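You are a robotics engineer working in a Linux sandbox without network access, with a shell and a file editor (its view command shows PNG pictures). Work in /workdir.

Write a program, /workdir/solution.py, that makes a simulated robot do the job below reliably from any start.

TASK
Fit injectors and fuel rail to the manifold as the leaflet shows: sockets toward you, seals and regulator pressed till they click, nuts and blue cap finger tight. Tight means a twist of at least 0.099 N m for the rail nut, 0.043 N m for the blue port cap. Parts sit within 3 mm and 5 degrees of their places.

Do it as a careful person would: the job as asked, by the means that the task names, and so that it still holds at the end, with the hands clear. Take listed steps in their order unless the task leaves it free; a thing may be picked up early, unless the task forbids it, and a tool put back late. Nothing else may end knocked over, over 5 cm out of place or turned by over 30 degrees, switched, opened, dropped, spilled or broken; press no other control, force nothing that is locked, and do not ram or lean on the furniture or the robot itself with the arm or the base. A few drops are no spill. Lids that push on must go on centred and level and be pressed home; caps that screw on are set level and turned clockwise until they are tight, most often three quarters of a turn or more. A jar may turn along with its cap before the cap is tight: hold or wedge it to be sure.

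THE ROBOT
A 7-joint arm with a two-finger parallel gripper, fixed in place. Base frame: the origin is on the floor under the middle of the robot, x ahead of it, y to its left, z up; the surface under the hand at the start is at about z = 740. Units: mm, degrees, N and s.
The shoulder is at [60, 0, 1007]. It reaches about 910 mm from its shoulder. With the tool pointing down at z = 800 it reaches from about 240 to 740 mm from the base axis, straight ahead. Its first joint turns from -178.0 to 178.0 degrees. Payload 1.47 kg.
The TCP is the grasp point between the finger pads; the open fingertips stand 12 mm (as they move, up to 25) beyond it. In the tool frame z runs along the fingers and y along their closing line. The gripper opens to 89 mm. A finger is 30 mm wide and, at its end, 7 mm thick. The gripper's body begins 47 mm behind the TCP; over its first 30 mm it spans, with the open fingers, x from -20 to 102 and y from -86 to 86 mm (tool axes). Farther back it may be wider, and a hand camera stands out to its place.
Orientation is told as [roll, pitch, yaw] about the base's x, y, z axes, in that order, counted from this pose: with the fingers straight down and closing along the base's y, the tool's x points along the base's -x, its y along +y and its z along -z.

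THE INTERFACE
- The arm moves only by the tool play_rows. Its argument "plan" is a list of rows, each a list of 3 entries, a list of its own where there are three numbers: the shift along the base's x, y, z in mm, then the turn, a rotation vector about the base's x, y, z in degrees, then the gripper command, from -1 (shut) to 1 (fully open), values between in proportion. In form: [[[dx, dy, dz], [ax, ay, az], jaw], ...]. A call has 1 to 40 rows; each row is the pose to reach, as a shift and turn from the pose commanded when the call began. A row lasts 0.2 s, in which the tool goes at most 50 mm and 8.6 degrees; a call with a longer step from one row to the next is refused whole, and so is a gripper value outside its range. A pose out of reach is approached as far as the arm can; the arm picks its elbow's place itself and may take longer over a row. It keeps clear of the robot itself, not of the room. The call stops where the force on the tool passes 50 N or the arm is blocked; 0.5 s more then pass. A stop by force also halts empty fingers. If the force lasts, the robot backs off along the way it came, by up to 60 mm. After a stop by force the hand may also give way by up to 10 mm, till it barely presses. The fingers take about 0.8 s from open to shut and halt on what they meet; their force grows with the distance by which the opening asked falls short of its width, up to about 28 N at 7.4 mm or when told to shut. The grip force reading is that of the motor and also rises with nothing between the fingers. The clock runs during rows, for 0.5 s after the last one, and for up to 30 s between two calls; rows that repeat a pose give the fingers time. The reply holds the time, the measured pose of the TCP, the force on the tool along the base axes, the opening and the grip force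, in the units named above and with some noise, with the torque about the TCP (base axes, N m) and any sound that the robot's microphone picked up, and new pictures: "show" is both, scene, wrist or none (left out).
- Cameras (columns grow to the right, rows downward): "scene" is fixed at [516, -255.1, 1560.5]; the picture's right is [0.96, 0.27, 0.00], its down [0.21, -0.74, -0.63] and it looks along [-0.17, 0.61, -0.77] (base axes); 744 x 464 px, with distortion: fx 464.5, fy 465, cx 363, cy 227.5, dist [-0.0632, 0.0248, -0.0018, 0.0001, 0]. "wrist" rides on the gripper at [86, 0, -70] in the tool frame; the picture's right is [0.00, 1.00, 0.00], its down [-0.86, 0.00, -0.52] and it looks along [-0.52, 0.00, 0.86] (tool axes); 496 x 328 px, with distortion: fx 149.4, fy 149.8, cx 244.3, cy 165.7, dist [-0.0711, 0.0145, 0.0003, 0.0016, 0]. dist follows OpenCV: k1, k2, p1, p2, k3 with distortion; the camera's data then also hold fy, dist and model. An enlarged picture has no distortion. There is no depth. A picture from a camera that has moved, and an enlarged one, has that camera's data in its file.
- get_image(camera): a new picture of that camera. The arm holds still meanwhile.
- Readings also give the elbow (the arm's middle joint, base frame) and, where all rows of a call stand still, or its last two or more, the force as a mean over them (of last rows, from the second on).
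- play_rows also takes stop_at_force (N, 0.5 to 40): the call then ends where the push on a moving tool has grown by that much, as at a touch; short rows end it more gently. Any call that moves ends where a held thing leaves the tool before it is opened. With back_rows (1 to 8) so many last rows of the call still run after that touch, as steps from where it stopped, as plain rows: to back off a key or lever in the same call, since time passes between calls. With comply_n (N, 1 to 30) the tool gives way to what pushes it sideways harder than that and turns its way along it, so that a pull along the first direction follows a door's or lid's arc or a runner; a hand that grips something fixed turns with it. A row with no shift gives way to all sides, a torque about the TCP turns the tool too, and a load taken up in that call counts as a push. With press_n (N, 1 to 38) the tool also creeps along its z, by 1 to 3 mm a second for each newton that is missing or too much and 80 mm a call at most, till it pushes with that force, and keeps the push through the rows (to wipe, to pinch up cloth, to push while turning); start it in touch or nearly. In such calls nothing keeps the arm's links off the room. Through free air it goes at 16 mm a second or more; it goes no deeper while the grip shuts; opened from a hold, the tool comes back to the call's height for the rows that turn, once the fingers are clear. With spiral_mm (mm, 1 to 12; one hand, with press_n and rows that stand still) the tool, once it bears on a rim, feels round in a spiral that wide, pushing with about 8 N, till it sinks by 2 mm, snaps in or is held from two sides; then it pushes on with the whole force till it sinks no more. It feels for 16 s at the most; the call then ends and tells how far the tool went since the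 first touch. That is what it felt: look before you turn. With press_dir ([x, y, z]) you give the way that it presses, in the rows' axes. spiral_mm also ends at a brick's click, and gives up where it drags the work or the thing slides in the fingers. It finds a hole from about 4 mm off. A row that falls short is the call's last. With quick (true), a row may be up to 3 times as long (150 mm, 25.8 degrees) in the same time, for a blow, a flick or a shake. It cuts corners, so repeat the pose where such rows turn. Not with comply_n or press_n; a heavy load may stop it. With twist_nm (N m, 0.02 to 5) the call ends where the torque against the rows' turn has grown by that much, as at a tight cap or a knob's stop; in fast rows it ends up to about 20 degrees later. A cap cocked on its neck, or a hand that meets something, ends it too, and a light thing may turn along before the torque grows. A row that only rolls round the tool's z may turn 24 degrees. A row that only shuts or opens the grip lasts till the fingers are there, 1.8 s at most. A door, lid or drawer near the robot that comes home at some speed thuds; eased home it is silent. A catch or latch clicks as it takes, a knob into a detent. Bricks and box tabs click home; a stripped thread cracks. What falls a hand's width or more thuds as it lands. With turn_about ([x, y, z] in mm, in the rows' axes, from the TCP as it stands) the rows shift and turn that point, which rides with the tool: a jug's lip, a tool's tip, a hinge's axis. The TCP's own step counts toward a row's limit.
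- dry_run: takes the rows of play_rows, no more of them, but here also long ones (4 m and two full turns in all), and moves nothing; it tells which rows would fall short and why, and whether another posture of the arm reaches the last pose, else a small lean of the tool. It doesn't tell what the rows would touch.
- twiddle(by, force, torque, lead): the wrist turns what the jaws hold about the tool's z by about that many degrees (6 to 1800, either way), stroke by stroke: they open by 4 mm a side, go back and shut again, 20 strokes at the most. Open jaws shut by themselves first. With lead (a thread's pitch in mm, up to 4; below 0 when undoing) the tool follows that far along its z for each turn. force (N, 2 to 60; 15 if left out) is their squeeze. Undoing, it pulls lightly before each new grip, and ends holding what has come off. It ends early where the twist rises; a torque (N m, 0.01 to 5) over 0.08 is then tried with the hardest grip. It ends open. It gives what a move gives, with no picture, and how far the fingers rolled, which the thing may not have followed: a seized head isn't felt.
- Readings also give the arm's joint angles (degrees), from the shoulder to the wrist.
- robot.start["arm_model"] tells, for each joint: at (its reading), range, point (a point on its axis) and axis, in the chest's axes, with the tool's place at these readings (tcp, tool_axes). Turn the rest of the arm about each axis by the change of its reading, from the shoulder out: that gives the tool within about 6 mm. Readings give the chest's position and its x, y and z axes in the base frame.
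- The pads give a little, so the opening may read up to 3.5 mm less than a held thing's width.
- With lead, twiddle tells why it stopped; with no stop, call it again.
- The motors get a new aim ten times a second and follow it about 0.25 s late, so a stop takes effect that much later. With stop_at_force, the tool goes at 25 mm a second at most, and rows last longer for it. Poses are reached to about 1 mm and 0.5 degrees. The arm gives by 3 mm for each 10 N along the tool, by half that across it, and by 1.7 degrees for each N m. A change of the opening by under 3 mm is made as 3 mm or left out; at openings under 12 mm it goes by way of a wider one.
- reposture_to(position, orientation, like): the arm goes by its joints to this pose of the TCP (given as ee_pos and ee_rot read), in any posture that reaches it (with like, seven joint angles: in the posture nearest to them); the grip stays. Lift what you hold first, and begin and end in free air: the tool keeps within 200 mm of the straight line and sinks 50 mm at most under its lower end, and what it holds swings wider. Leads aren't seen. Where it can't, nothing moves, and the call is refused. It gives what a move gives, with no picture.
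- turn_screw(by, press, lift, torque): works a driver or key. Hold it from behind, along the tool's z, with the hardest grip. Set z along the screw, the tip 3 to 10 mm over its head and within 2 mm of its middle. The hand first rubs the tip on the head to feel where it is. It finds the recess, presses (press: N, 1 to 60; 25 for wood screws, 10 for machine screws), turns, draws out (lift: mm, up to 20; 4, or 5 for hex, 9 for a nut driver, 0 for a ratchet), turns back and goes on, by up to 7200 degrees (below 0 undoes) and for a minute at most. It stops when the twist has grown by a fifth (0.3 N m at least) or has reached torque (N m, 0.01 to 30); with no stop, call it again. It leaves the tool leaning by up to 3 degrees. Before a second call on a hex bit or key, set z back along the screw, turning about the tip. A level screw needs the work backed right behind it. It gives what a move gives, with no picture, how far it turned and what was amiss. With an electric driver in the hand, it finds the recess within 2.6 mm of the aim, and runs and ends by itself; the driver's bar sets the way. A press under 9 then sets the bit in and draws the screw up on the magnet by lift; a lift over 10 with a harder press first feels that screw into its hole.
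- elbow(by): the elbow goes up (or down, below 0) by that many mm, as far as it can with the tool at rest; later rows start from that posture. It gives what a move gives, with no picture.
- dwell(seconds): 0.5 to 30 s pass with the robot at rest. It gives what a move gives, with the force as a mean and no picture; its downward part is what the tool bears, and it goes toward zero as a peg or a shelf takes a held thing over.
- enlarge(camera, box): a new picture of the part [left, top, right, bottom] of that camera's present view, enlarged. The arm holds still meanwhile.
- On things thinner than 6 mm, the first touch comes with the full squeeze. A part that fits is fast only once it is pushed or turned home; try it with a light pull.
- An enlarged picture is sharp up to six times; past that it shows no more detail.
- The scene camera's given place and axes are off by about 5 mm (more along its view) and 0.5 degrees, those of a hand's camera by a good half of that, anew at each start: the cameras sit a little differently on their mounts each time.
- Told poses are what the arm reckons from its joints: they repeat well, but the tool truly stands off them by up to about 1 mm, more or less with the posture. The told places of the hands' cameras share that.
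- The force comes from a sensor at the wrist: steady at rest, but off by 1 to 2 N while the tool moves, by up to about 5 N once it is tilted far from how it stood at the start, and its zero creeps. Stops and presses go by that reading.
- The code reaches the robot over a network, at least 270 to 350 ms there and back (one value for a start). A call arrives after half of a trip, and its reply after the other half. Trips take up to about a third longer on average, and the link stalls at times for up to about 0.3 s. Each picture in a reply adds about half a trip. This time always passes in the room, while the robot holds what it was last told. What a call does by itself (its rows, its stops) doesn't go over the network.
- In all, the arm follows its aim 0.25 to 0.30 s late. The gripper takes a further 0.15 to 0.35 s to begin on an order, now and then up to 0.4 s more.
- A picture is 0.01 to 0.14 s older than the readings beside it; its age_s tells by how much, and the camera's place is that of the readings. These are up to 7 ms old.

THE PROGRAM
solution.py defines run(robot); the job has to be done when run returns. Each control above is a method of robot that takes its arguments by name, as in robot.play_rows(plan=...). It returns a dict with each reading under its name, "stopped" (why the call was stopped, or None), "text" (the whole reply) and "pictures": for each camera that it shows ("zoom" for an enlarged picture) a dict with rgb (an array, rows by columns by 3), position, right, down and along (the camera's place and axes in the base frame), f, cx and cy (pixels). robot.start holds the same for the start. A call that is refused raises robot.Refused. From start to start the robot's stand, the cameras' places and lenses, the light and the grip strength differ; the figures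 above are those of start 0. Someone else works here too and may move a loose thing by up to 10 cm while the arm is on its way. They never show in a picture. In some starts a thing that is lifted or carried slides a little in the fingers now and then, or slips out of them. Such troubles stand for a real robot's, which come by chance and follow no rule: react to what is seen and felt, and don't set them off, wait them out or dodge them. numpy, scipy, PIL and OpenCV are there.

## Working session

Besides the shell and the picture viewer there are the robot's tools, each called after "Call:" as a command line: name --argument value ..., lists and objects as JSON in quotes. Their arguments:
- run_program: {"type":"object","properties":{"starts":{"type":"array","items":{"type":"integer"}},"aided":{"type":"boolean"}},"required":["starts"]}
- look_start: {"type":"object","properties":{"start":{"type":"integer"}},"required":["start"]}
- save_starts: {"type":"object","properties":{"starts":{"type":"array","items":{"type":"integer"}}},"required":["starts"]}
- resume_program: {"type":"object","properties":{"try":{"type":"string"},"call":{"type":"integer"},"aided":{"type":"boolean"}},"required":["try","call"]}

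Start 0 reads:
time: 0.0
ee_pos: [125.2, 371.7, 1089.9]
ee_rot: [-0.1, 0.0, -0.1]
ft_force: [0.0, 0.0, 0.0]
torque: [0.0, 0.0, 0.0]
grip_width: 88.8
grip_force: 0.0
joint angles: [79.7, -19.3, 0.3, 116.2, 0.1, 83.2, -99.9]
elbow: [51.0, -47.1, 1300.9]
chest position: [0.1, -0.0, 1007.1]
chest axes: [[1.0, -0.0002, 0.0], [0.0002, 1.0, 0.0], [0.0, 0.0, 1.0]]
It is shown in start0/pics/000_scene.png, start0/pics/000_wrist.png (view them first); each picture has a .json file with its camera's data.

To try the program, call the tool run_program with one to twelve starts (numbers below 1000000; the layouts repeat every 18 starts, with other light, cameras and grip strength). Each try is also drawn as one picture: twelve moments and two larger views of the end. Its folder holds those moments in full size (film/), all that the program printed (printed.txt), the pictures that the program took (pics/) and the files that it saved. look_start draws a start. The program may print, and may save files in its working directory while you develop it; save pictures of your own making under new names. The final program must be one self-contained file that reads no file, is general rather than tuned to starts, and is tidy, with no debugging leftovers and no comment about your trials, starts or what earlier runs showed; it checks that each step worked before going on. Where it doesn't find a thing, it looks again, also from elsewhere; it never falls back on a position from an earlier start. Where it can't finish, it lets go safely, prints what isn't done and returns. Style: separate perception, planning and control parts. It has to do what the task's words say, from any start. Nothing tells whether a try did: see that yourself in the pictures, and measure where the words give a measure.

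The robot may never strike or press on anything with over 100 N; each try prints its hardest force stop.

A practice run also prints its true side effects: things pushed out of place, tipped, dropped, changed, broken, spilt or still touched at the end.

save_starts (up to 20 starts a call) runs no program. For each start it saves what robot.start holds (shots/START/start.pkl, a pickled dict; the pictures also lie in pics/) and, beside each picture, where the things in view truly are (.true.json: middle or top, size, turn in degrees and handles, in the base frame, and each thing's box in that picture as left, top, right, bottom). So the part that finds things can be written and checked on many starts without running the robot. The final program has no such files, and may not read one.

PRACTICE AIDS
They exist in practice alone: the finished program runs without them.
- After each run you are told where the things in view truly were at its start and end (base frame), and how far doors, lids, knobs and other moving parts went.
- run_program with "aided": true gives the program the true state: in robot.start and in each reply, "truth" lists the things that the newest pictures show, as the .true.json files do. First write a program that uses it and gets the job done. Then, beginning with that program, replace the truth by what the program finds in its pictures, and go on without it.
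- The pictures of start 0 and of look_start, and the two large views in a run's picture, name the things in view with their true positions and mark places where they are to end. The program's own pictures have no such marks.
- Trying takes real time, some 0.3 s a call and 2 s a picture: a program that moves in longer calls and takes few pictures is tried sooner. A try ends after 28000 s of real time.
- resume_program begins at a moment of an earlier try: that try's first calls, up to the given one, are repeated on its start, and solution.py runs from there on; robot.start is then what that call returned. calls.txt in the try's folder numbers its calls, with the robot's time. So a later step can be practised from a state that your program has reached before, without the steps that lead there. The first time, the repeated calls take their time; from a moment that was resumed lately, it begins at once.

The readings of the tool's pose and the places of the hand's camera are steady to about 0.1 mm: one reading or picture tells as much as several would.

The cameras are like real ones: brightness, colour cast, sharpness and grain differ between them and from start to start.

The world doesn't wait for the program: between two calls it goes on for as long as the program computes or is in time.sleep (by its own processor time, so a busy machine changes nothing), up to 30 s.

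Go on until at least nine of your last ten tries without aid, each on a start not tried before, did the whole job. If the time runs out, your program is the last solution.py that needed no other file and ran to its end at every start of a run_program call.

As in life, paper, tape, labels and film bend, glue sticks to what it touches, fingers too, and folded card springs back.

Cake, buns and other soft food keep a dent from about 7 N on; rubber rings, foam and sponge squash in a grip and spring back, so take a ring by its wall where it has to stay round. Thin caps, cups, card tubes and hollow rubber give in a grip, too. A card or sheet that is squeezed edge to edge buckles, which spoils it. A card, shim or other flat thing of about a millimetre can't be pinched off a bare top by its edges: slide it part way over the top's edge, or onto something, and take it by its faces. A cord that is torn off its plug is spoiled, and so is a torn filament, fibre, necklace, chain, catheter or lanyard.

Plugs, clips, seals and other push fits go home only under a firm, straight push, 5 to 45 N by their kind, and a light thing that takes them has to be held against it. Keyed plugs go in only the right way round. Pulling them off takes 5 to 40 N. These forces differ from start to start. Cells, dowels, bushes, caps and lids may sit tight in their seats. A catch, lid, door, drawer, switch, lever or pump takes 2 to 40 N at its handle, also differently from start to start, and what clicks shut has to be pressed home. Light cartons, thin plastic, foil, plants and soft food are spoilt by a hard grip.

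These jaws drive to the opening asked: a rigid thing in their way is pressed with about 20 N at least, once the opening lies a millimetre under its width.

```bash
cd /workdir; ls -laR . | head -50; cat start0/pics/*.json; nproc; free -g; python3 -c "import cv2, scipy, numpy, PIL; print(cv2.__version__, scipy.__version__, numpy.__version__, PIL.__version__)"; python3 --version
```

```text
.:
total 16
drwxr-xr-x  4 agent agent 4096 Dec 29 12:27 .
drwxr-xr-x 22 root  root  4096 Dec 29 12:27 ..
drwxr-xr-x  2 agent agent 4096 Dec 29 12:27 pics
drwxr-xr-x  3 agent agent 4096 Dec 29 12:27 start0

./pics:
total 8
drwxr-xr-x 2 agent agent 4096 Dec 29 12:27 .
drwxr-xr-x 4 agent agent 4096 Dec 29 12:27 ..

./start0:
total 12
drwxr-xr-x 3 agent agent 4096 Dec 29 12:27 .
drwxr-xr-x 4 agent agent 4096 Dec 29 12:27 ..
drwxr-xr-x 2 agent agent 4096 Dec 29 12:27 pics

./start0/pics:
total 704
drwxr-xr-x 2 agent agent   4096 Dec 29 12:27 .
drwxr-xr-x 3 agent agent   4096 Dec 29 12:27 ..
-rw-r--r-- 1 agent agent    275 Jan  1  1970 000_scene.json
-rw-r--r-- 1 agent agent 468523 Jan  1  1970 000_scene.png
-rw-r--r-- 1 agent agent    272 Jan  1  1970 000_wrist.json
-rw-r--r-- 1 agent agent 231407 Jan  1  1970 000_wrist.png
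{"position": [516.0, -255.1, 1560.5], "right": [0.9624, 0.2717, 0.0], "down": [0.2103, -0.7448, -0.6333], "along": [-0.1721, 0.6095, -0.7739], "f": 464.5, "cx": 363.0, "cy": 227.5, "fy": 465.0, "dist": [-0.0632, 0.0248, -0.0018, 0.0001, 0], "model": "radial", "age_s": 0.111}{"position": [38.4, 372.1, 1159.5], "right": [0.0018, 1.0, -0.0023], "down": [0.8562, -0.0004, 0.5167], "along": [0.5167, -0.0029, -0.8562], "f": 149.4, "cx": 244.3, "cy": 165.7, "fy": 149.8, "dist": [-0.0711, 0.0145, 0.0003, 0.0016, 0], "model": "radial", "age_s": 0.132}2
               total        used        free      shared  buff/cache   available
Mem:               3           0           3           0           0           3
Swap:              0           0           0
4.12.0 1.16.1 2.3.5 12.3.0
Python 3.13.15
```

View /workdir/start0/pics/000_scene.png

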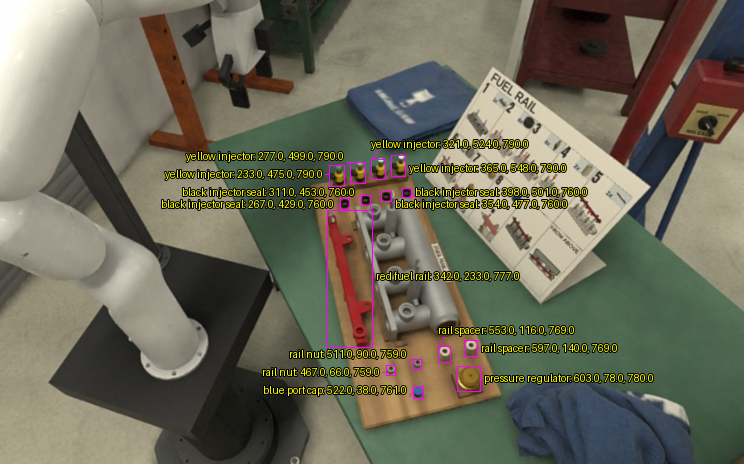

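View /workdir/start0/pics/000_wrist.png

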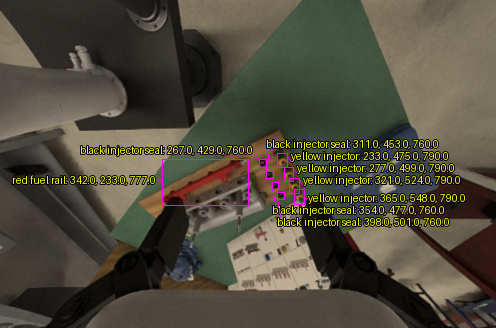

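Call:
save_starts --starts '[0,1,2,3,4,5,6,7,8,9,10,11,12,13,14,15,16,17]'

```text
shots/0: start.pkl, pics/000_scene.true.json, pics/000_wrist.true.json
shots/1: start.pkl, pics/000_scene.true.json, pics/000_wrist.true.json
shots/2: start.pkl, pics/000_scene.true.json, pics/000_wrist.true.json
shots/3: start.pkl, pics/000_scene.true.json, pics/000_wrist.true.json
shots/4: start.pkl, pics/000_scene.true.json, pics/000_wrist.true.json
shots/5: start.pkl, pics/000_scene.true.json, pics/000_wrist.true.json
shots/6: start.pkl, pics/000_scene.true.json, pics/000_wrist.true.json
shots/7: start.pkl, pics/000_scene.true.json, pics/000_wrist.true.json
shots/8: start.pkl, pics/000_scene.true.json, pics/000_wrist.true.json
shots/9: start.pkl, pics/000_scene.true.json, pics/000_wrist.true.json
shots/10: start.pkl, pics/000_scene.true.json, pics/000_wrist.true.json
shots/11: start.pkl, pics/000_scene.true.json, pics/000_wrist.true.json
shots/12: start.pkl, pics/000_scene.true.json, pics/000_wrist.true.json
shots/13: start.pkl, pics/000_scene.true.json, pics/000_wrist.true.json
shots/14: start.pkl, pics/000_scene.true.json, pics/000_wrist.true.json
shots/15: start.pkl, pics/000_scene.true.json, pics/000_wrist.true.json
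shots/16: start.pkl, pics/000_scene.true.json, pics/000_wrist.true.json
shots/17: start.pkl, pics/000_scene.true.json, pics/000_wrist.true.json
```

```bash
cd /workdir; cat > solution.py <<'E'
import numpy as np
def run(robot):
    print({k:v for k,v in robot.start.items() if k!='pictures'})
    for box in ([420,60,660,310],[470,60,570,160],[530,100,630,200],[560,150,660,250],[430,130,530,230],[470,180,570,280],[510,210,610,310],[310,140,430,220],[310,190,470,350],[360,330,500,420]):
        r=robot.enlarge(camera='scene',box=box)
        print(r['text'], r['pictures']['zoom']['rgb'].shape)
E
```

```text
(no output)
```

Call:
run_program --starts '[0]' --aided true

```text
start 0: the program ran to its end; ended at 5 s after 10 calls; force stops 0; side effects: none; picture: runs/002_start0/film.png
truly, at the start (base frame, mm): yellow injector middle [233.0, 475.0, 790.0], turned -61.0 degrees; yellow injector middle [277.0, 499.0, 790.0], turned -61.0 degrees; yellow injector middle [321.0, 524.0, 790.0], turned -61.0 degrees; yellow injector middle [365.0, 548.0, 790.0], turned -61.0 degrees; rail spacer middle [553.0, 116.0, 769.0], turned -61.0 degrees; rail spacer middle [597.0, 140.0, 769.0], turned -61.0 degrees; red fuel rail middle [342.0, 233.0, 777.0], turned -61.0 degrees; black injector seal middle [267.0, 429.0, 760.0], turned -61.0 degrees; black injector seal middle [311.0, 453.0, 760.0], turned -61.0 degrees; black injector seal middle [354.0, 477.0, 760.0], turned -61.0 degrees; black injector seal middle [398.0, 501.0, 760.0], turned -61.0 degrees; rail nut middle [467.0, 66.0, 759.0], turned -61.0 degrees; rail nut middle [511.0, 90.0, 759.0], turned -61.0 degrees; pressure regulator middle [603.0, 78.0, 780.0], turned -61.0 degrees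; blue port cap middle [522.0, 38.0, 761.0], turned -61.0 degrees
truly, at the end (base frame, mm): yellow injector middle [233.0, 475.0, 790.0], turned -61.0 degrees; yellow injector middle [277.0, 499.0, 790.0], turned -61.0 degrees; yellow injector middle [321.0, 524.0, 790.0], turned -61.0 degrees; yellow injector middle [365.0, 548.0, 790.0], turned -61.0 degrees; rail spacer middle [553.0, 116.0, 769.0], turned -61.0 degrees; rail spacer middle [597.0, 140.0, 769.0], turned -61.0 degrees; red fuel rail middle [342.0, 233.0, 777.0], turned -61.0 degrees; black injector seal middle [267.0, 429.0, 760.0], turned -61.0 degrees; black injector seal middle [311.0, 453.0, 760.0], turned -61.0 degrees; black injector seal middle [354.0, 477.0, 760.0], turned -61.0 degrees; black injector seal middle [398.0, 501.0, 760.0], turned -61.0 degrees; rail nut middle [467.0, 66.0, 759.0], turned -61.0 degrees; rail nut middle [511.0, 90.0, 759.0], turned -61.0 degrees; pressure regulator middle [603.0, 78.0, 780.0], turned -61.0 degrees; blue port cap middle [522.0, 38.0, 761.0], turned -61.0 degrees
: [754.0, 800.0]}, {'name': 'black injector seal', 'centre': [267.0, 429.0, 760.0], 'size': [22.0, 22.0, 12.0], 'yaw': -61.0, 'tilt': 0, 'foot_top_z': [754.0, 766.0]}, {'name': 'black injector seal', 'centre': [311.0, 453.0, 760.0], 'size': [22.0, 22.0, 12.0], 'yaw': -61.0, 'tilt': 0, 'foot_top_z': [754.0, 766.0]}, {'name': 'black injector seal', 'centre': [354.0, 477.0, 760.0], 'size': [22.0, 22.0, 12.0], 'yaw': -61.0, 'tilt': 0, 'foot_top_z': [754.0, 766.0]}, {'name': 'black injector seal', 'centre': [398.0, 501.0, 760.0], 'size': [22.0, 22.0, 12.0], 'yaw': -61.0, 'tilt': 0, 'foot_top_z': [754.0, 766.0]}, {'name': 'rail nut', 'centre': [467.0, 66.0, 759.0], 'size': [13.0, 15.0, 11.0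], 'yaw': -61.0, 'tilt': 0, 'foot_top_z': [754.0, 765.0]}, {'name': 'rail nut', 'centre': [511.0, 90.0, 759.0], 'size': [13.0, 15.0, 11.0], 'yaw': -61.0, 'tilt': 0, 'foot_top_z': [754.0, 765.0]}, {'name': 'pressure regulator', 'centre': [603.0, 78.0, 780.0], 'size': [35.0, 35.0, 48.0], 'yaw': -61.0, 'tilt': 0, 'foot_top_z': [756.0, 804.0]}, {'name': 'blue port cap', 'centre': [522.0, 38.0, 761.0], 'size': [16.0, 16.0, 15.0], 'yaw': -61.0, 'tilt': 0, 'foot_top_z': [754.0, 769.0]}], 'arm_model': {'at': [79.73, -19.32, 0.27, 116.21, 0.1, 83.2, -99.94], 'range': [[-175.0, 175.0], [-116.0, 118.0], [-175.0, 175.0], [-3.0, 181.0], [-175.0, 175.0], [-95.0, 178.0], [-175.0, 175.0]], 'point': [[60.0, 0.0, 0.0], [60.0, 0.0, 0.0], [42.7, -95.4, 276.5], [51.3, -46.6, 293.9], [112.0, 297.4, 329.7], [112.0, 297.4, 329.7], [125.2, 372.1, 232.6]], 'axis': [[0.0, 0.0, 1.0], [-0.984, 0.1784, 0.0], [-0.059, -0.3256, 0.9437], [-0.9847, 0.174, -0.0016], [0.1729, 0.9776, -0.1199], [-0.9847, 0.1742, 0.0002], [-0.0004, -0.0015, -1.0]], 'slides': [False, False, False, False, False, False, False], 'tcp': [125.2, 371.9, 82.8], 'tool_axes': [[-1.0, 0.0016, 0.0004], [0.0016, 1.0, -0.0015], [-0.0004, -0.0015, -1.0]]}}
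1.80 times; it has an f, cx and cy of its own (462, 744, 3)
4.52 times; it has an f, cx and cy of its own (462, 744, 3)
4.52 times; it has an f, cx and cy of its own (462, 744, 3)
4.52 times; it has an f, cx and cy of its own (462, 744, 3)
4.58 times; it has an f, cx and cy of its own (462, 744, 3)
4.57 times; it has an f, cx and cy of its own (462, 744, 3)
4.53 times; it has an f, cx and cy of its own (462, 744, 3)
5.76 times; it has an f, cx and cy of its own (462, 744, 3)
2.87 times; it has an f, cx and cy of its own (462, 744, 3)
4.97 times; it has an f, cx and cy of its own (462, 744, 3)
```

```bash
cd /workdir; ls -R runs/002_start0; head -c 5000 runs/002_start0/printed.txt; echo; cat shots/0/pics/000_scene.true.json | head -c 3000; cat runs/002_start0/calls.txt
```

```text
runs/002_start0:
calls.txt
film
film.png
pics
printed.txt
solution.py

runs/002_start0/film:
00_0s.png
01_0s.png
02_0s.png
03_5s.png
04_5s.png
05_5s.png
06_5s.png
07_5s.png
08_5s.png
09_5s.png
10_5s.png
11_5s.png

runs/002_start0/pics:
000_scene.json
000_scene.png
000_wrist.json
000_wrist.png
001_zoom.json
001_zoom.png
002_zoom.json
002_zoom.png
003_zoom.json
003_zoom.png
004_zoom.json
004_zoom.png
005_zoom.json
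005_zoom.png
006_zoom.json
006_zoom.png
007_zoom.json
007_zoom.png
008_zoom.json
008_zoom.png
009_zoom.json
009_zoom.png
010_zoom.json
010_zoom.png
{'stopped': None, 'text': 'time: 0.0\nee_pos: [125.2, 371.7, 1089.9]\nee_rot: [-0.1, 0.0, -0.1]\nft_force: [0.0, 0.0, 0.0]\ntorque: [0.0, 0.0, 0.0]\ngrip_width: 88.8\ngrip_force: 0.0\njoint angles: [79.7, -19.3, 0.3, 116.2, 0.1, 83.2, -99.9]\nelbow: [51.0, -47.1, 1300.9]\nchest position: [0.1, -0.0, 1007.1]\nchest axes: [[1.0, -0.0002, 0.0], [0.0002, 1.0, 0.0], [0.0, 0.0, 1.0]]', 'time': 0.0, 'ee_pos': [125.2, 371.7, 1089.9], 'ee_rot': [-0.1, 0.0, -0.1], 'ft_force': [0.0, 0.0, 0.0], 'torque': [0.0, 0.0, 0.0], 'grip_width': 88.8, 'grip_force': 0.0, 'joint angles': [79.7, -19.3, 0.3, 116.2, 0.1, 83.2, -99.9], 'elbow': [51.0, -47.1, 1300.9], 'chest position': [0.1, -0.0, 1007.1], 'chest axes': [[1.0, -0.0002, 0.0], [0.0002, 1.0, 0.0], [0.0, 0.0, 1.0]], 'truth': [{'name': 'yellow injector', 'centre': [233.0, 475.0, 790.0], 'size': [21.0, 34.0, 68.0], 'yaw': -61.0, 'tilt': 0, 'foot_top_z': [756.0, 824.0]}, {'name': 'yellow injector', 'centre': [277.0, 499.0, 790.0], 'size': [21.0, 34.0, 68.0], 'yaw': -61.0, 'tilt': 0, 'foot_top_z': [756.0, 824.0]}, {'name': 'yellow injector', 'centre': [321.0, 524.0, 790.0], 'size': [21.0, 34.0, 68.0], 'yaw': -61.0, 'tilt': 0, 'foot_top_z': [756.0, 824.0]}, {'name': 'yellow injector', 'centre': [365.0, 548.0, 790.0], 'size': [21.0, 34.0, 68.0], 'yaw': -61.0, 'tilt': 0, 'foot_top_z': [756.0, 824.0]}, {'name': 'rail spacer', 'centre': [553.0, 116.0, 769.0], 'size': [18.0, 18.0, 30.0], 'yaw': -61.0, 'tilt': 0, 'foot_top_z': [754.0, 784.0]}, {'name': 'rail spacer', 'centre': [597.0, 140.0, 769.0], 'size': [18.0, 18.0, 30.0], 'yaw': -61.0, 'tilt': 0, 'foot_top_z': [754.0, 784.0]}, {'name': 'red fuel rail',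 'centre': [342.0, 233.0, 777.0], 'size': [312.0, 50.0, 46.0], 'yaw': -61.0, 'tilt': 0, 'foot_top_z': [754.0, 800.0]}, {'name': 'black injector seal', 'centre': [267.0, 429.0, 760.0], 'size': [22.0, 22.0, 12.0], 'yaw': -61.0, 'tilt': 0, 'foot_top_z': [754.0, 766.0]}, {'name': 'black injector seal', 'centre': [311.0, 453.0, 760.0], 'size': [22.0, 22.0, 12.0], 'yaw': -61.0, 'tilt': 0, 'foot_top_z': [754.0, 766.0]}, {'name': 'black injector seal', 'centre': [354.0, 477.0, 760.0], 'size': [22.0, 22.0, 12.0], 'yaw': -61.0, 'tilt': 0, 'foot_top_z': [754.0, 766.0]}, {'name': 'black injector seal', 'centre': [398.0, 501.0, 760.0], 'size': [22.0, 22.0, 12.0], 'yaw': -61.0, 'tilt': 0, 'foot_top_z': [754.0, 766.0]}, {'name': 'rail nut', 'centre': [467.0, 66.0, 759.0], 'size': [13.0, 15.0, 11.0], 'yaw': -61.0, 'tilt': 0, 'foot_top_z': [754.0, 765.0]}, {'name': 'rail nut', 'centre': [511.0, 90.0, 759.0], 'size': [13.0, 15.0, 11.0], 'yaw': -61.0, 'tilt': 0, 'foot_top_z': [754.0, 765.0]}, {'name': 'pressure regulator', 'centre': [603.0, 78.0, 780.0], 'size': [35.0, 35.0, 48.0], 'yaw': -61.0, 'tilt': 0, 'foot_top_z': [756.0, 804.0]}, {'name': 'blue port cap', 'centre': [522.0, 38.0, 761.0], 'size': [16.0, 16.0, 15.0], 'yaw': -61.0, 'tilt': 0, 'foot_top_z': [754.0, 769.0]}], 'arm_model': {'at': [79.73, -19.32, 0.27, 116.21, 0.1, 83.2, -99.94], 'range': [[-175.0, 175.0], [-116.0, 118.0], [-175.0, 175.0], [-3.0, 181.0], [-175.0, 175.0], [-95.0, 178.0], [-175.0, 175.0]], 'point': [[60.0, 0.0, 0.0], [60.0, 0.0, 0.0], [42.7, -95.4, 276.5], [51.3, -46.6, 293.9], [112.0, 297.4, 329.7], [112.0, 297.4, 329.7], [125.2, 372.1, 232.6]], 'axis': [[0.0, 0.0, 1.0], [-0.984, 0.1784, 0.0], [-0.059, -0.3256, 0.9437], [-0.9847, 0.174, -0.0016], [0.1729, 0.9776, -0.1199], [-0.9847, 0.1742, 0.0002], [-0.0004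, -0.0015, -1.0]], 'slides': [False, False, False, False, False, False, False], 'tcp': [125.2, 371.9, 82.8], 'tool_axes': [[-1.0, 0.0016, 0.0004], [0.0016, 1.0, -0.0015], [-0.0004, -0.0015, -1.0]]}}
1.80 times; it has an f, cx and cy of its own (462, 744, 3)
4.52 times; it has an f, cx and cy of its own (462, 744, 3)
4.52 times; it has an f, cx and cy of its own (462, 744, 3)
4.52 times; it has an f, cx and cy of its own (462, 744, 3)
4.58 times; it has an f, cx and cy of its own (462, 744, 3)
4.57 times; it has an f, cx and cy of its own (462, 744, 3)
4.53 times; it has an f, cx and cy of its own (462, 744, 3)
5.76 times; it has an f, cx and cy of its own (462, 744, 3)
2.87 times; it has an f, cx and cy of its own (462, 744, 3)
4.97 times; it has an f, cx and cy of its own (462, 744, 3)

{"time_s": 0.0, "things": [{"name": "yellow injector", "centre": [233.0, 475.0, 790.0], "size": [21.0, 34.0, 68.0], "yaw": -61.0, "tilt": 0, "foot_top_z": [756.0, 824.0], "box": [329, 165, 344, 186]}, {"name": "yellow injector", "centre": [277.0, 499.0, 790.0], "size": [21.0, 34.0, 68.0], "yaw": -61.0, "tilt": 0, "foot_top_z": [756.0, 824.0], "box": [350, 162, 365, 183]}, {"name": "yellow injector", "centre": [321.0, 524.0, 790.0], "size": [21.0, 34.0, 68.0], "yaw": -61.0, "tilt": 0, "foot_top_z": [756.0, 824.0], "box": [371, 159, 385, 179]}, {"name": "yellow injector", "centre": [365.0, 548.0, 790.0], "size": [21.0, 34.0, 68.0], "yaw": -61.0, "tilt": 0, "foot_top_z": [756.0, 824.0], "box": [391, 155, 405, 176]}, {"name": "rail spacer", "centre": [553.0, 116.0, 769.0], "size": [18.0, 18.0, 30.0], "yaw": -61.0, "tilt": 0, "foot_top_z": [754.0, 784.0], "box": [438, 346, 450, 362]}, {"name": "rail spacer", "centre": [597.0, 140.0, 769.0], "size": [18.0, 18.0, 30.0], "yaw": -61.0, "tilt": 0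, "foot_top_z": [754.0, 784.0], "box": [464, 340, 477, 356]}, {"name": "red fuel rail", "centre": [342.0, 233.0, 777.0], "size": [312.0, 50.0, 46.0], "yaw": -61.0, "tilt": 0, "foot_top_z": [754.0, 800.0], "box": [327, 210, 372, 347]}, {"name": "black injector seal", "centre": [267.0, 429.0, 760.0], "size": [22.0, 22.0, 12.0], "yaw": -61.0, "tilt": 0, "foot_top_z": [754.0, 766.0], "box": [340, 198, 349, 209]}, {"name": "black injector seal", "centre": [311.0, 453.0, 760.0], "size": [22.0, 22.0, 12.0], "yaw": -61.0, "tilt": 0, "foot_top_z": [754.0, 766.0], "box": [361, 195, 370, 205]}, {"name": "black injector seal", "centre": [354.0, 477.0, 760.0], "size": [22.0, 22.0, 12.0], "yaw": -61.0, "tilt": 0, "foot_top_z": [754.0, 766.0], "box": [381, 191, 391, 201]}, {"name": "black injector seal", "centre": [398.0, 501.0, 760.0], "size": [22.0, 22.0, 12.0], "yaw": -61.0, "tilt": 0, "foot_top_z": [754.0, 766.0], "box": [402, 188, 411, 197]}, {"name": "rail nut", "centre": [467.0, 66.0, 759.0], "size": [13.0, 15.0, 11.0], "yaw": -61.0, "tilt": 0, "foot_top_z": [754.0, 765.0], "box": [386, 365, 395, 375]}, {"name": "rail nut", "centre": [511.0, 90.0, 759.0], "size": [13.0, 15.0, 11.0], "yaw": -61.0, "tilt": 0, "foot_top_z": [754.0, 765.0], "box": [413, 359, 421, 369]}, {"name": "pressure regulator", "centre": [603.0, 78.0, 780.0], "size": [35.0, 35.0, 48.0], "yaw": -61.0, "tilt": 0, "foot_top_z": [756.0, 804.0], "box": [457, 366, 480, 391]}, {"name": "blue port cap", "centre": [522.0, 38.0, 761.0], "size": [16.0, 16.0, 15.0], "yaw": -61.0, "tilt": 0, "foot_top_z": [754.0, 769.0], "box": [413, 386, 423, 398]}]}1 0.2 s enlarge
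2 0.7 s enlarge
3 1.3 s enlarge
4 1.8 s enlarge
5 2.3 s enlarge
6 2.9 s enlarge
7 3.4 s enlarge
8 4.0 s enlarge
9 4.6 s enlarge
10 5.1 s enlarge
```

View /workdir/runs/002_start0/film.png

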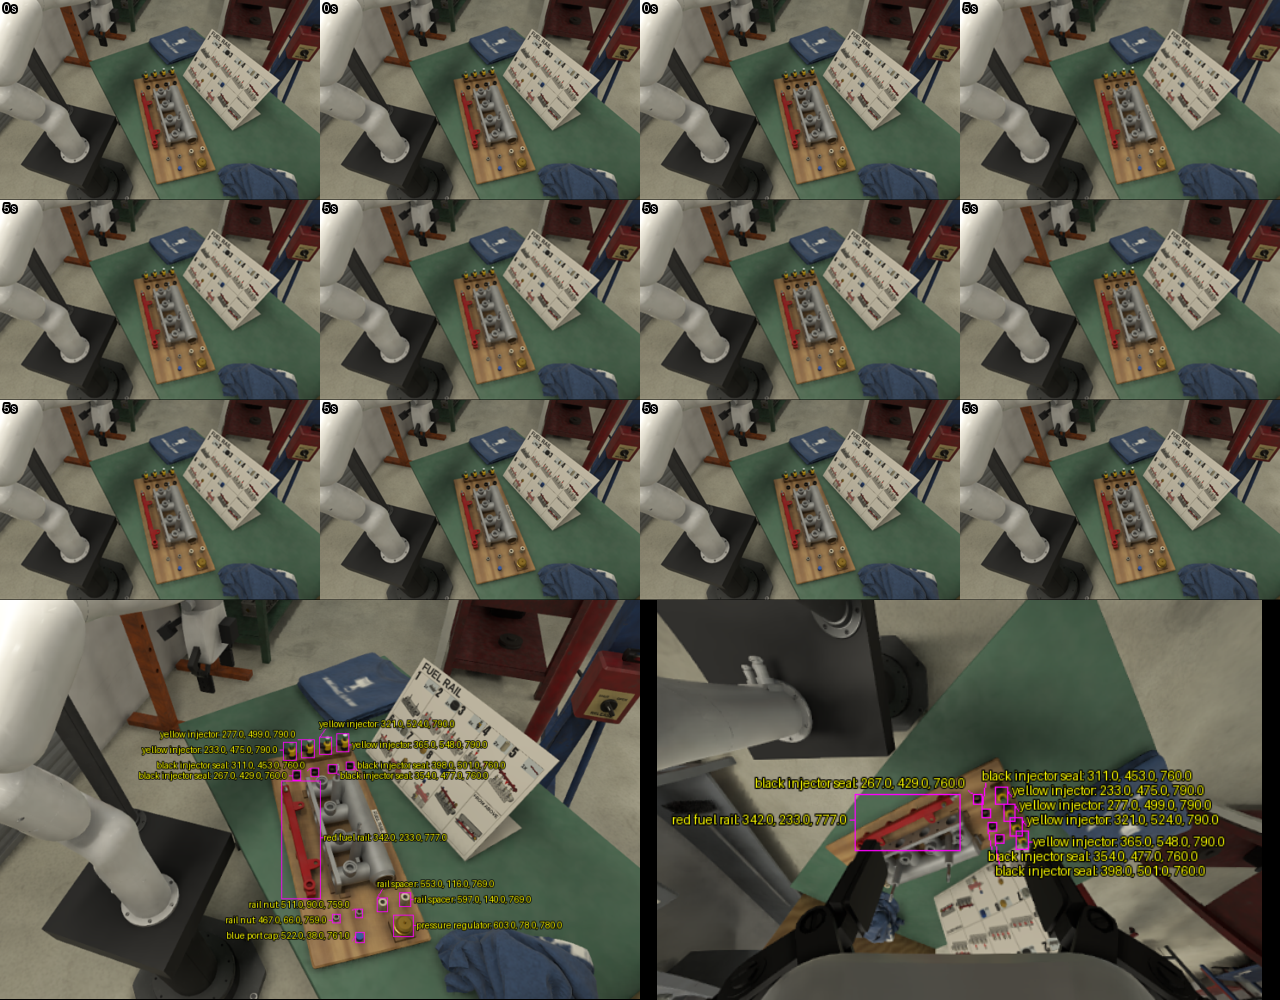

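View /workdir/runs/002_start0/pics/001_zoom.png

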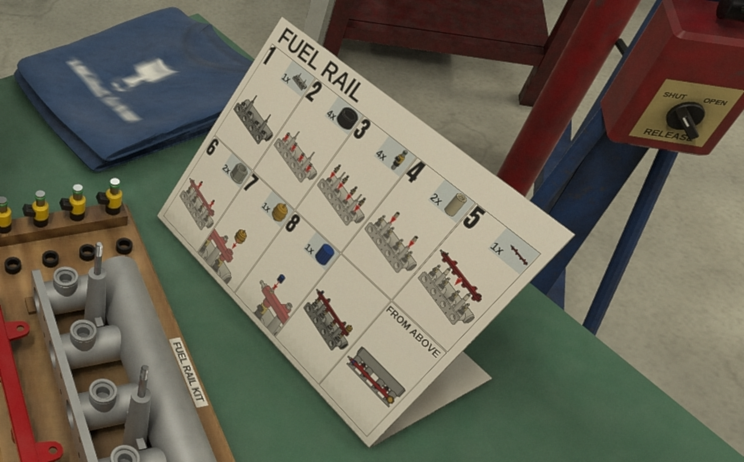

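View /workdir/runs/002_start0/pics/008_zoom.png

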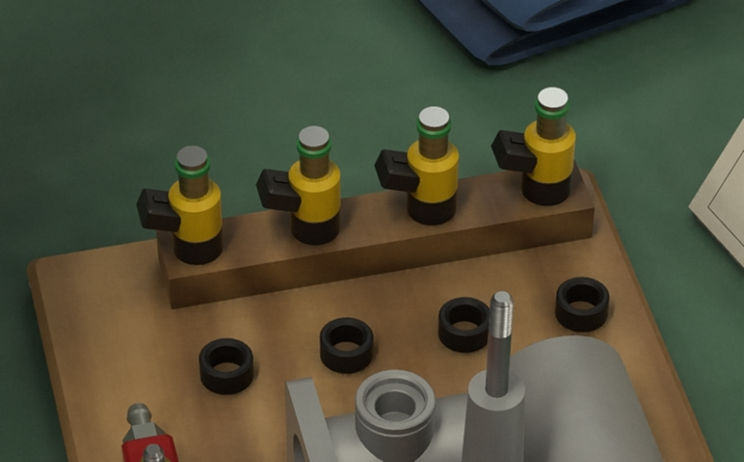

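View /workdir/runs/002_start0/pics/009_zoom.png

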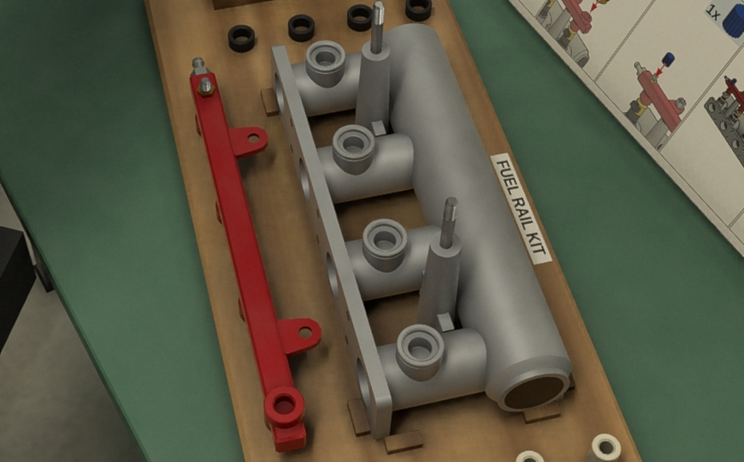

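View /workdir/runs/002_start0/pics/010_zoom.png

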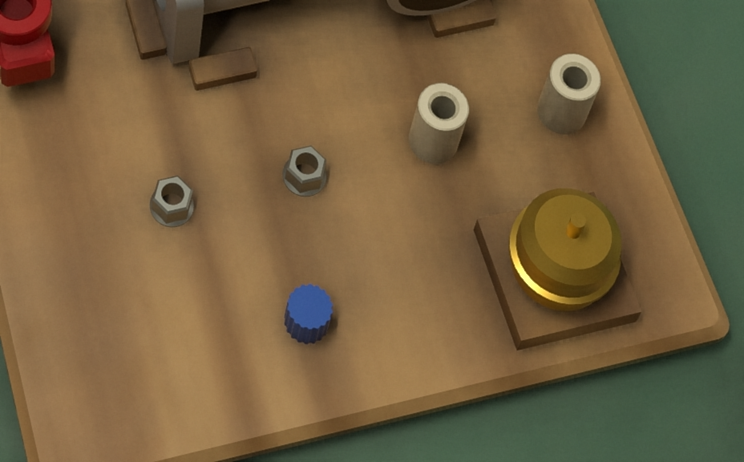

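```bash
cd /workdir; mkdir -p v; python3 -c "
from PIL import Image
ims=[Image.open(f'runs/002_start0/pics/00{i}_zoom.png') for i in range(2,8)]
W=Image.new('RGB',(744*2,462*3))
for i,m in enumerate(ims): W.paste(m,((i%2)*744,(i//2)*462))
W.save('v/a.png')
ims=[Image.open(f'shots/{i}/pics/000_scene.png') for i in range(18)]
for k in range(3):
  W=Image.new('RGB',(744*2,464*3))
  for i,m in enumerate(ims[k*6:k*6+6]): W.paste(m,((i%2)*744,(i//2)*464))
  W.save(f'v/s{k}.png')
"
```

```text
(no output)
```

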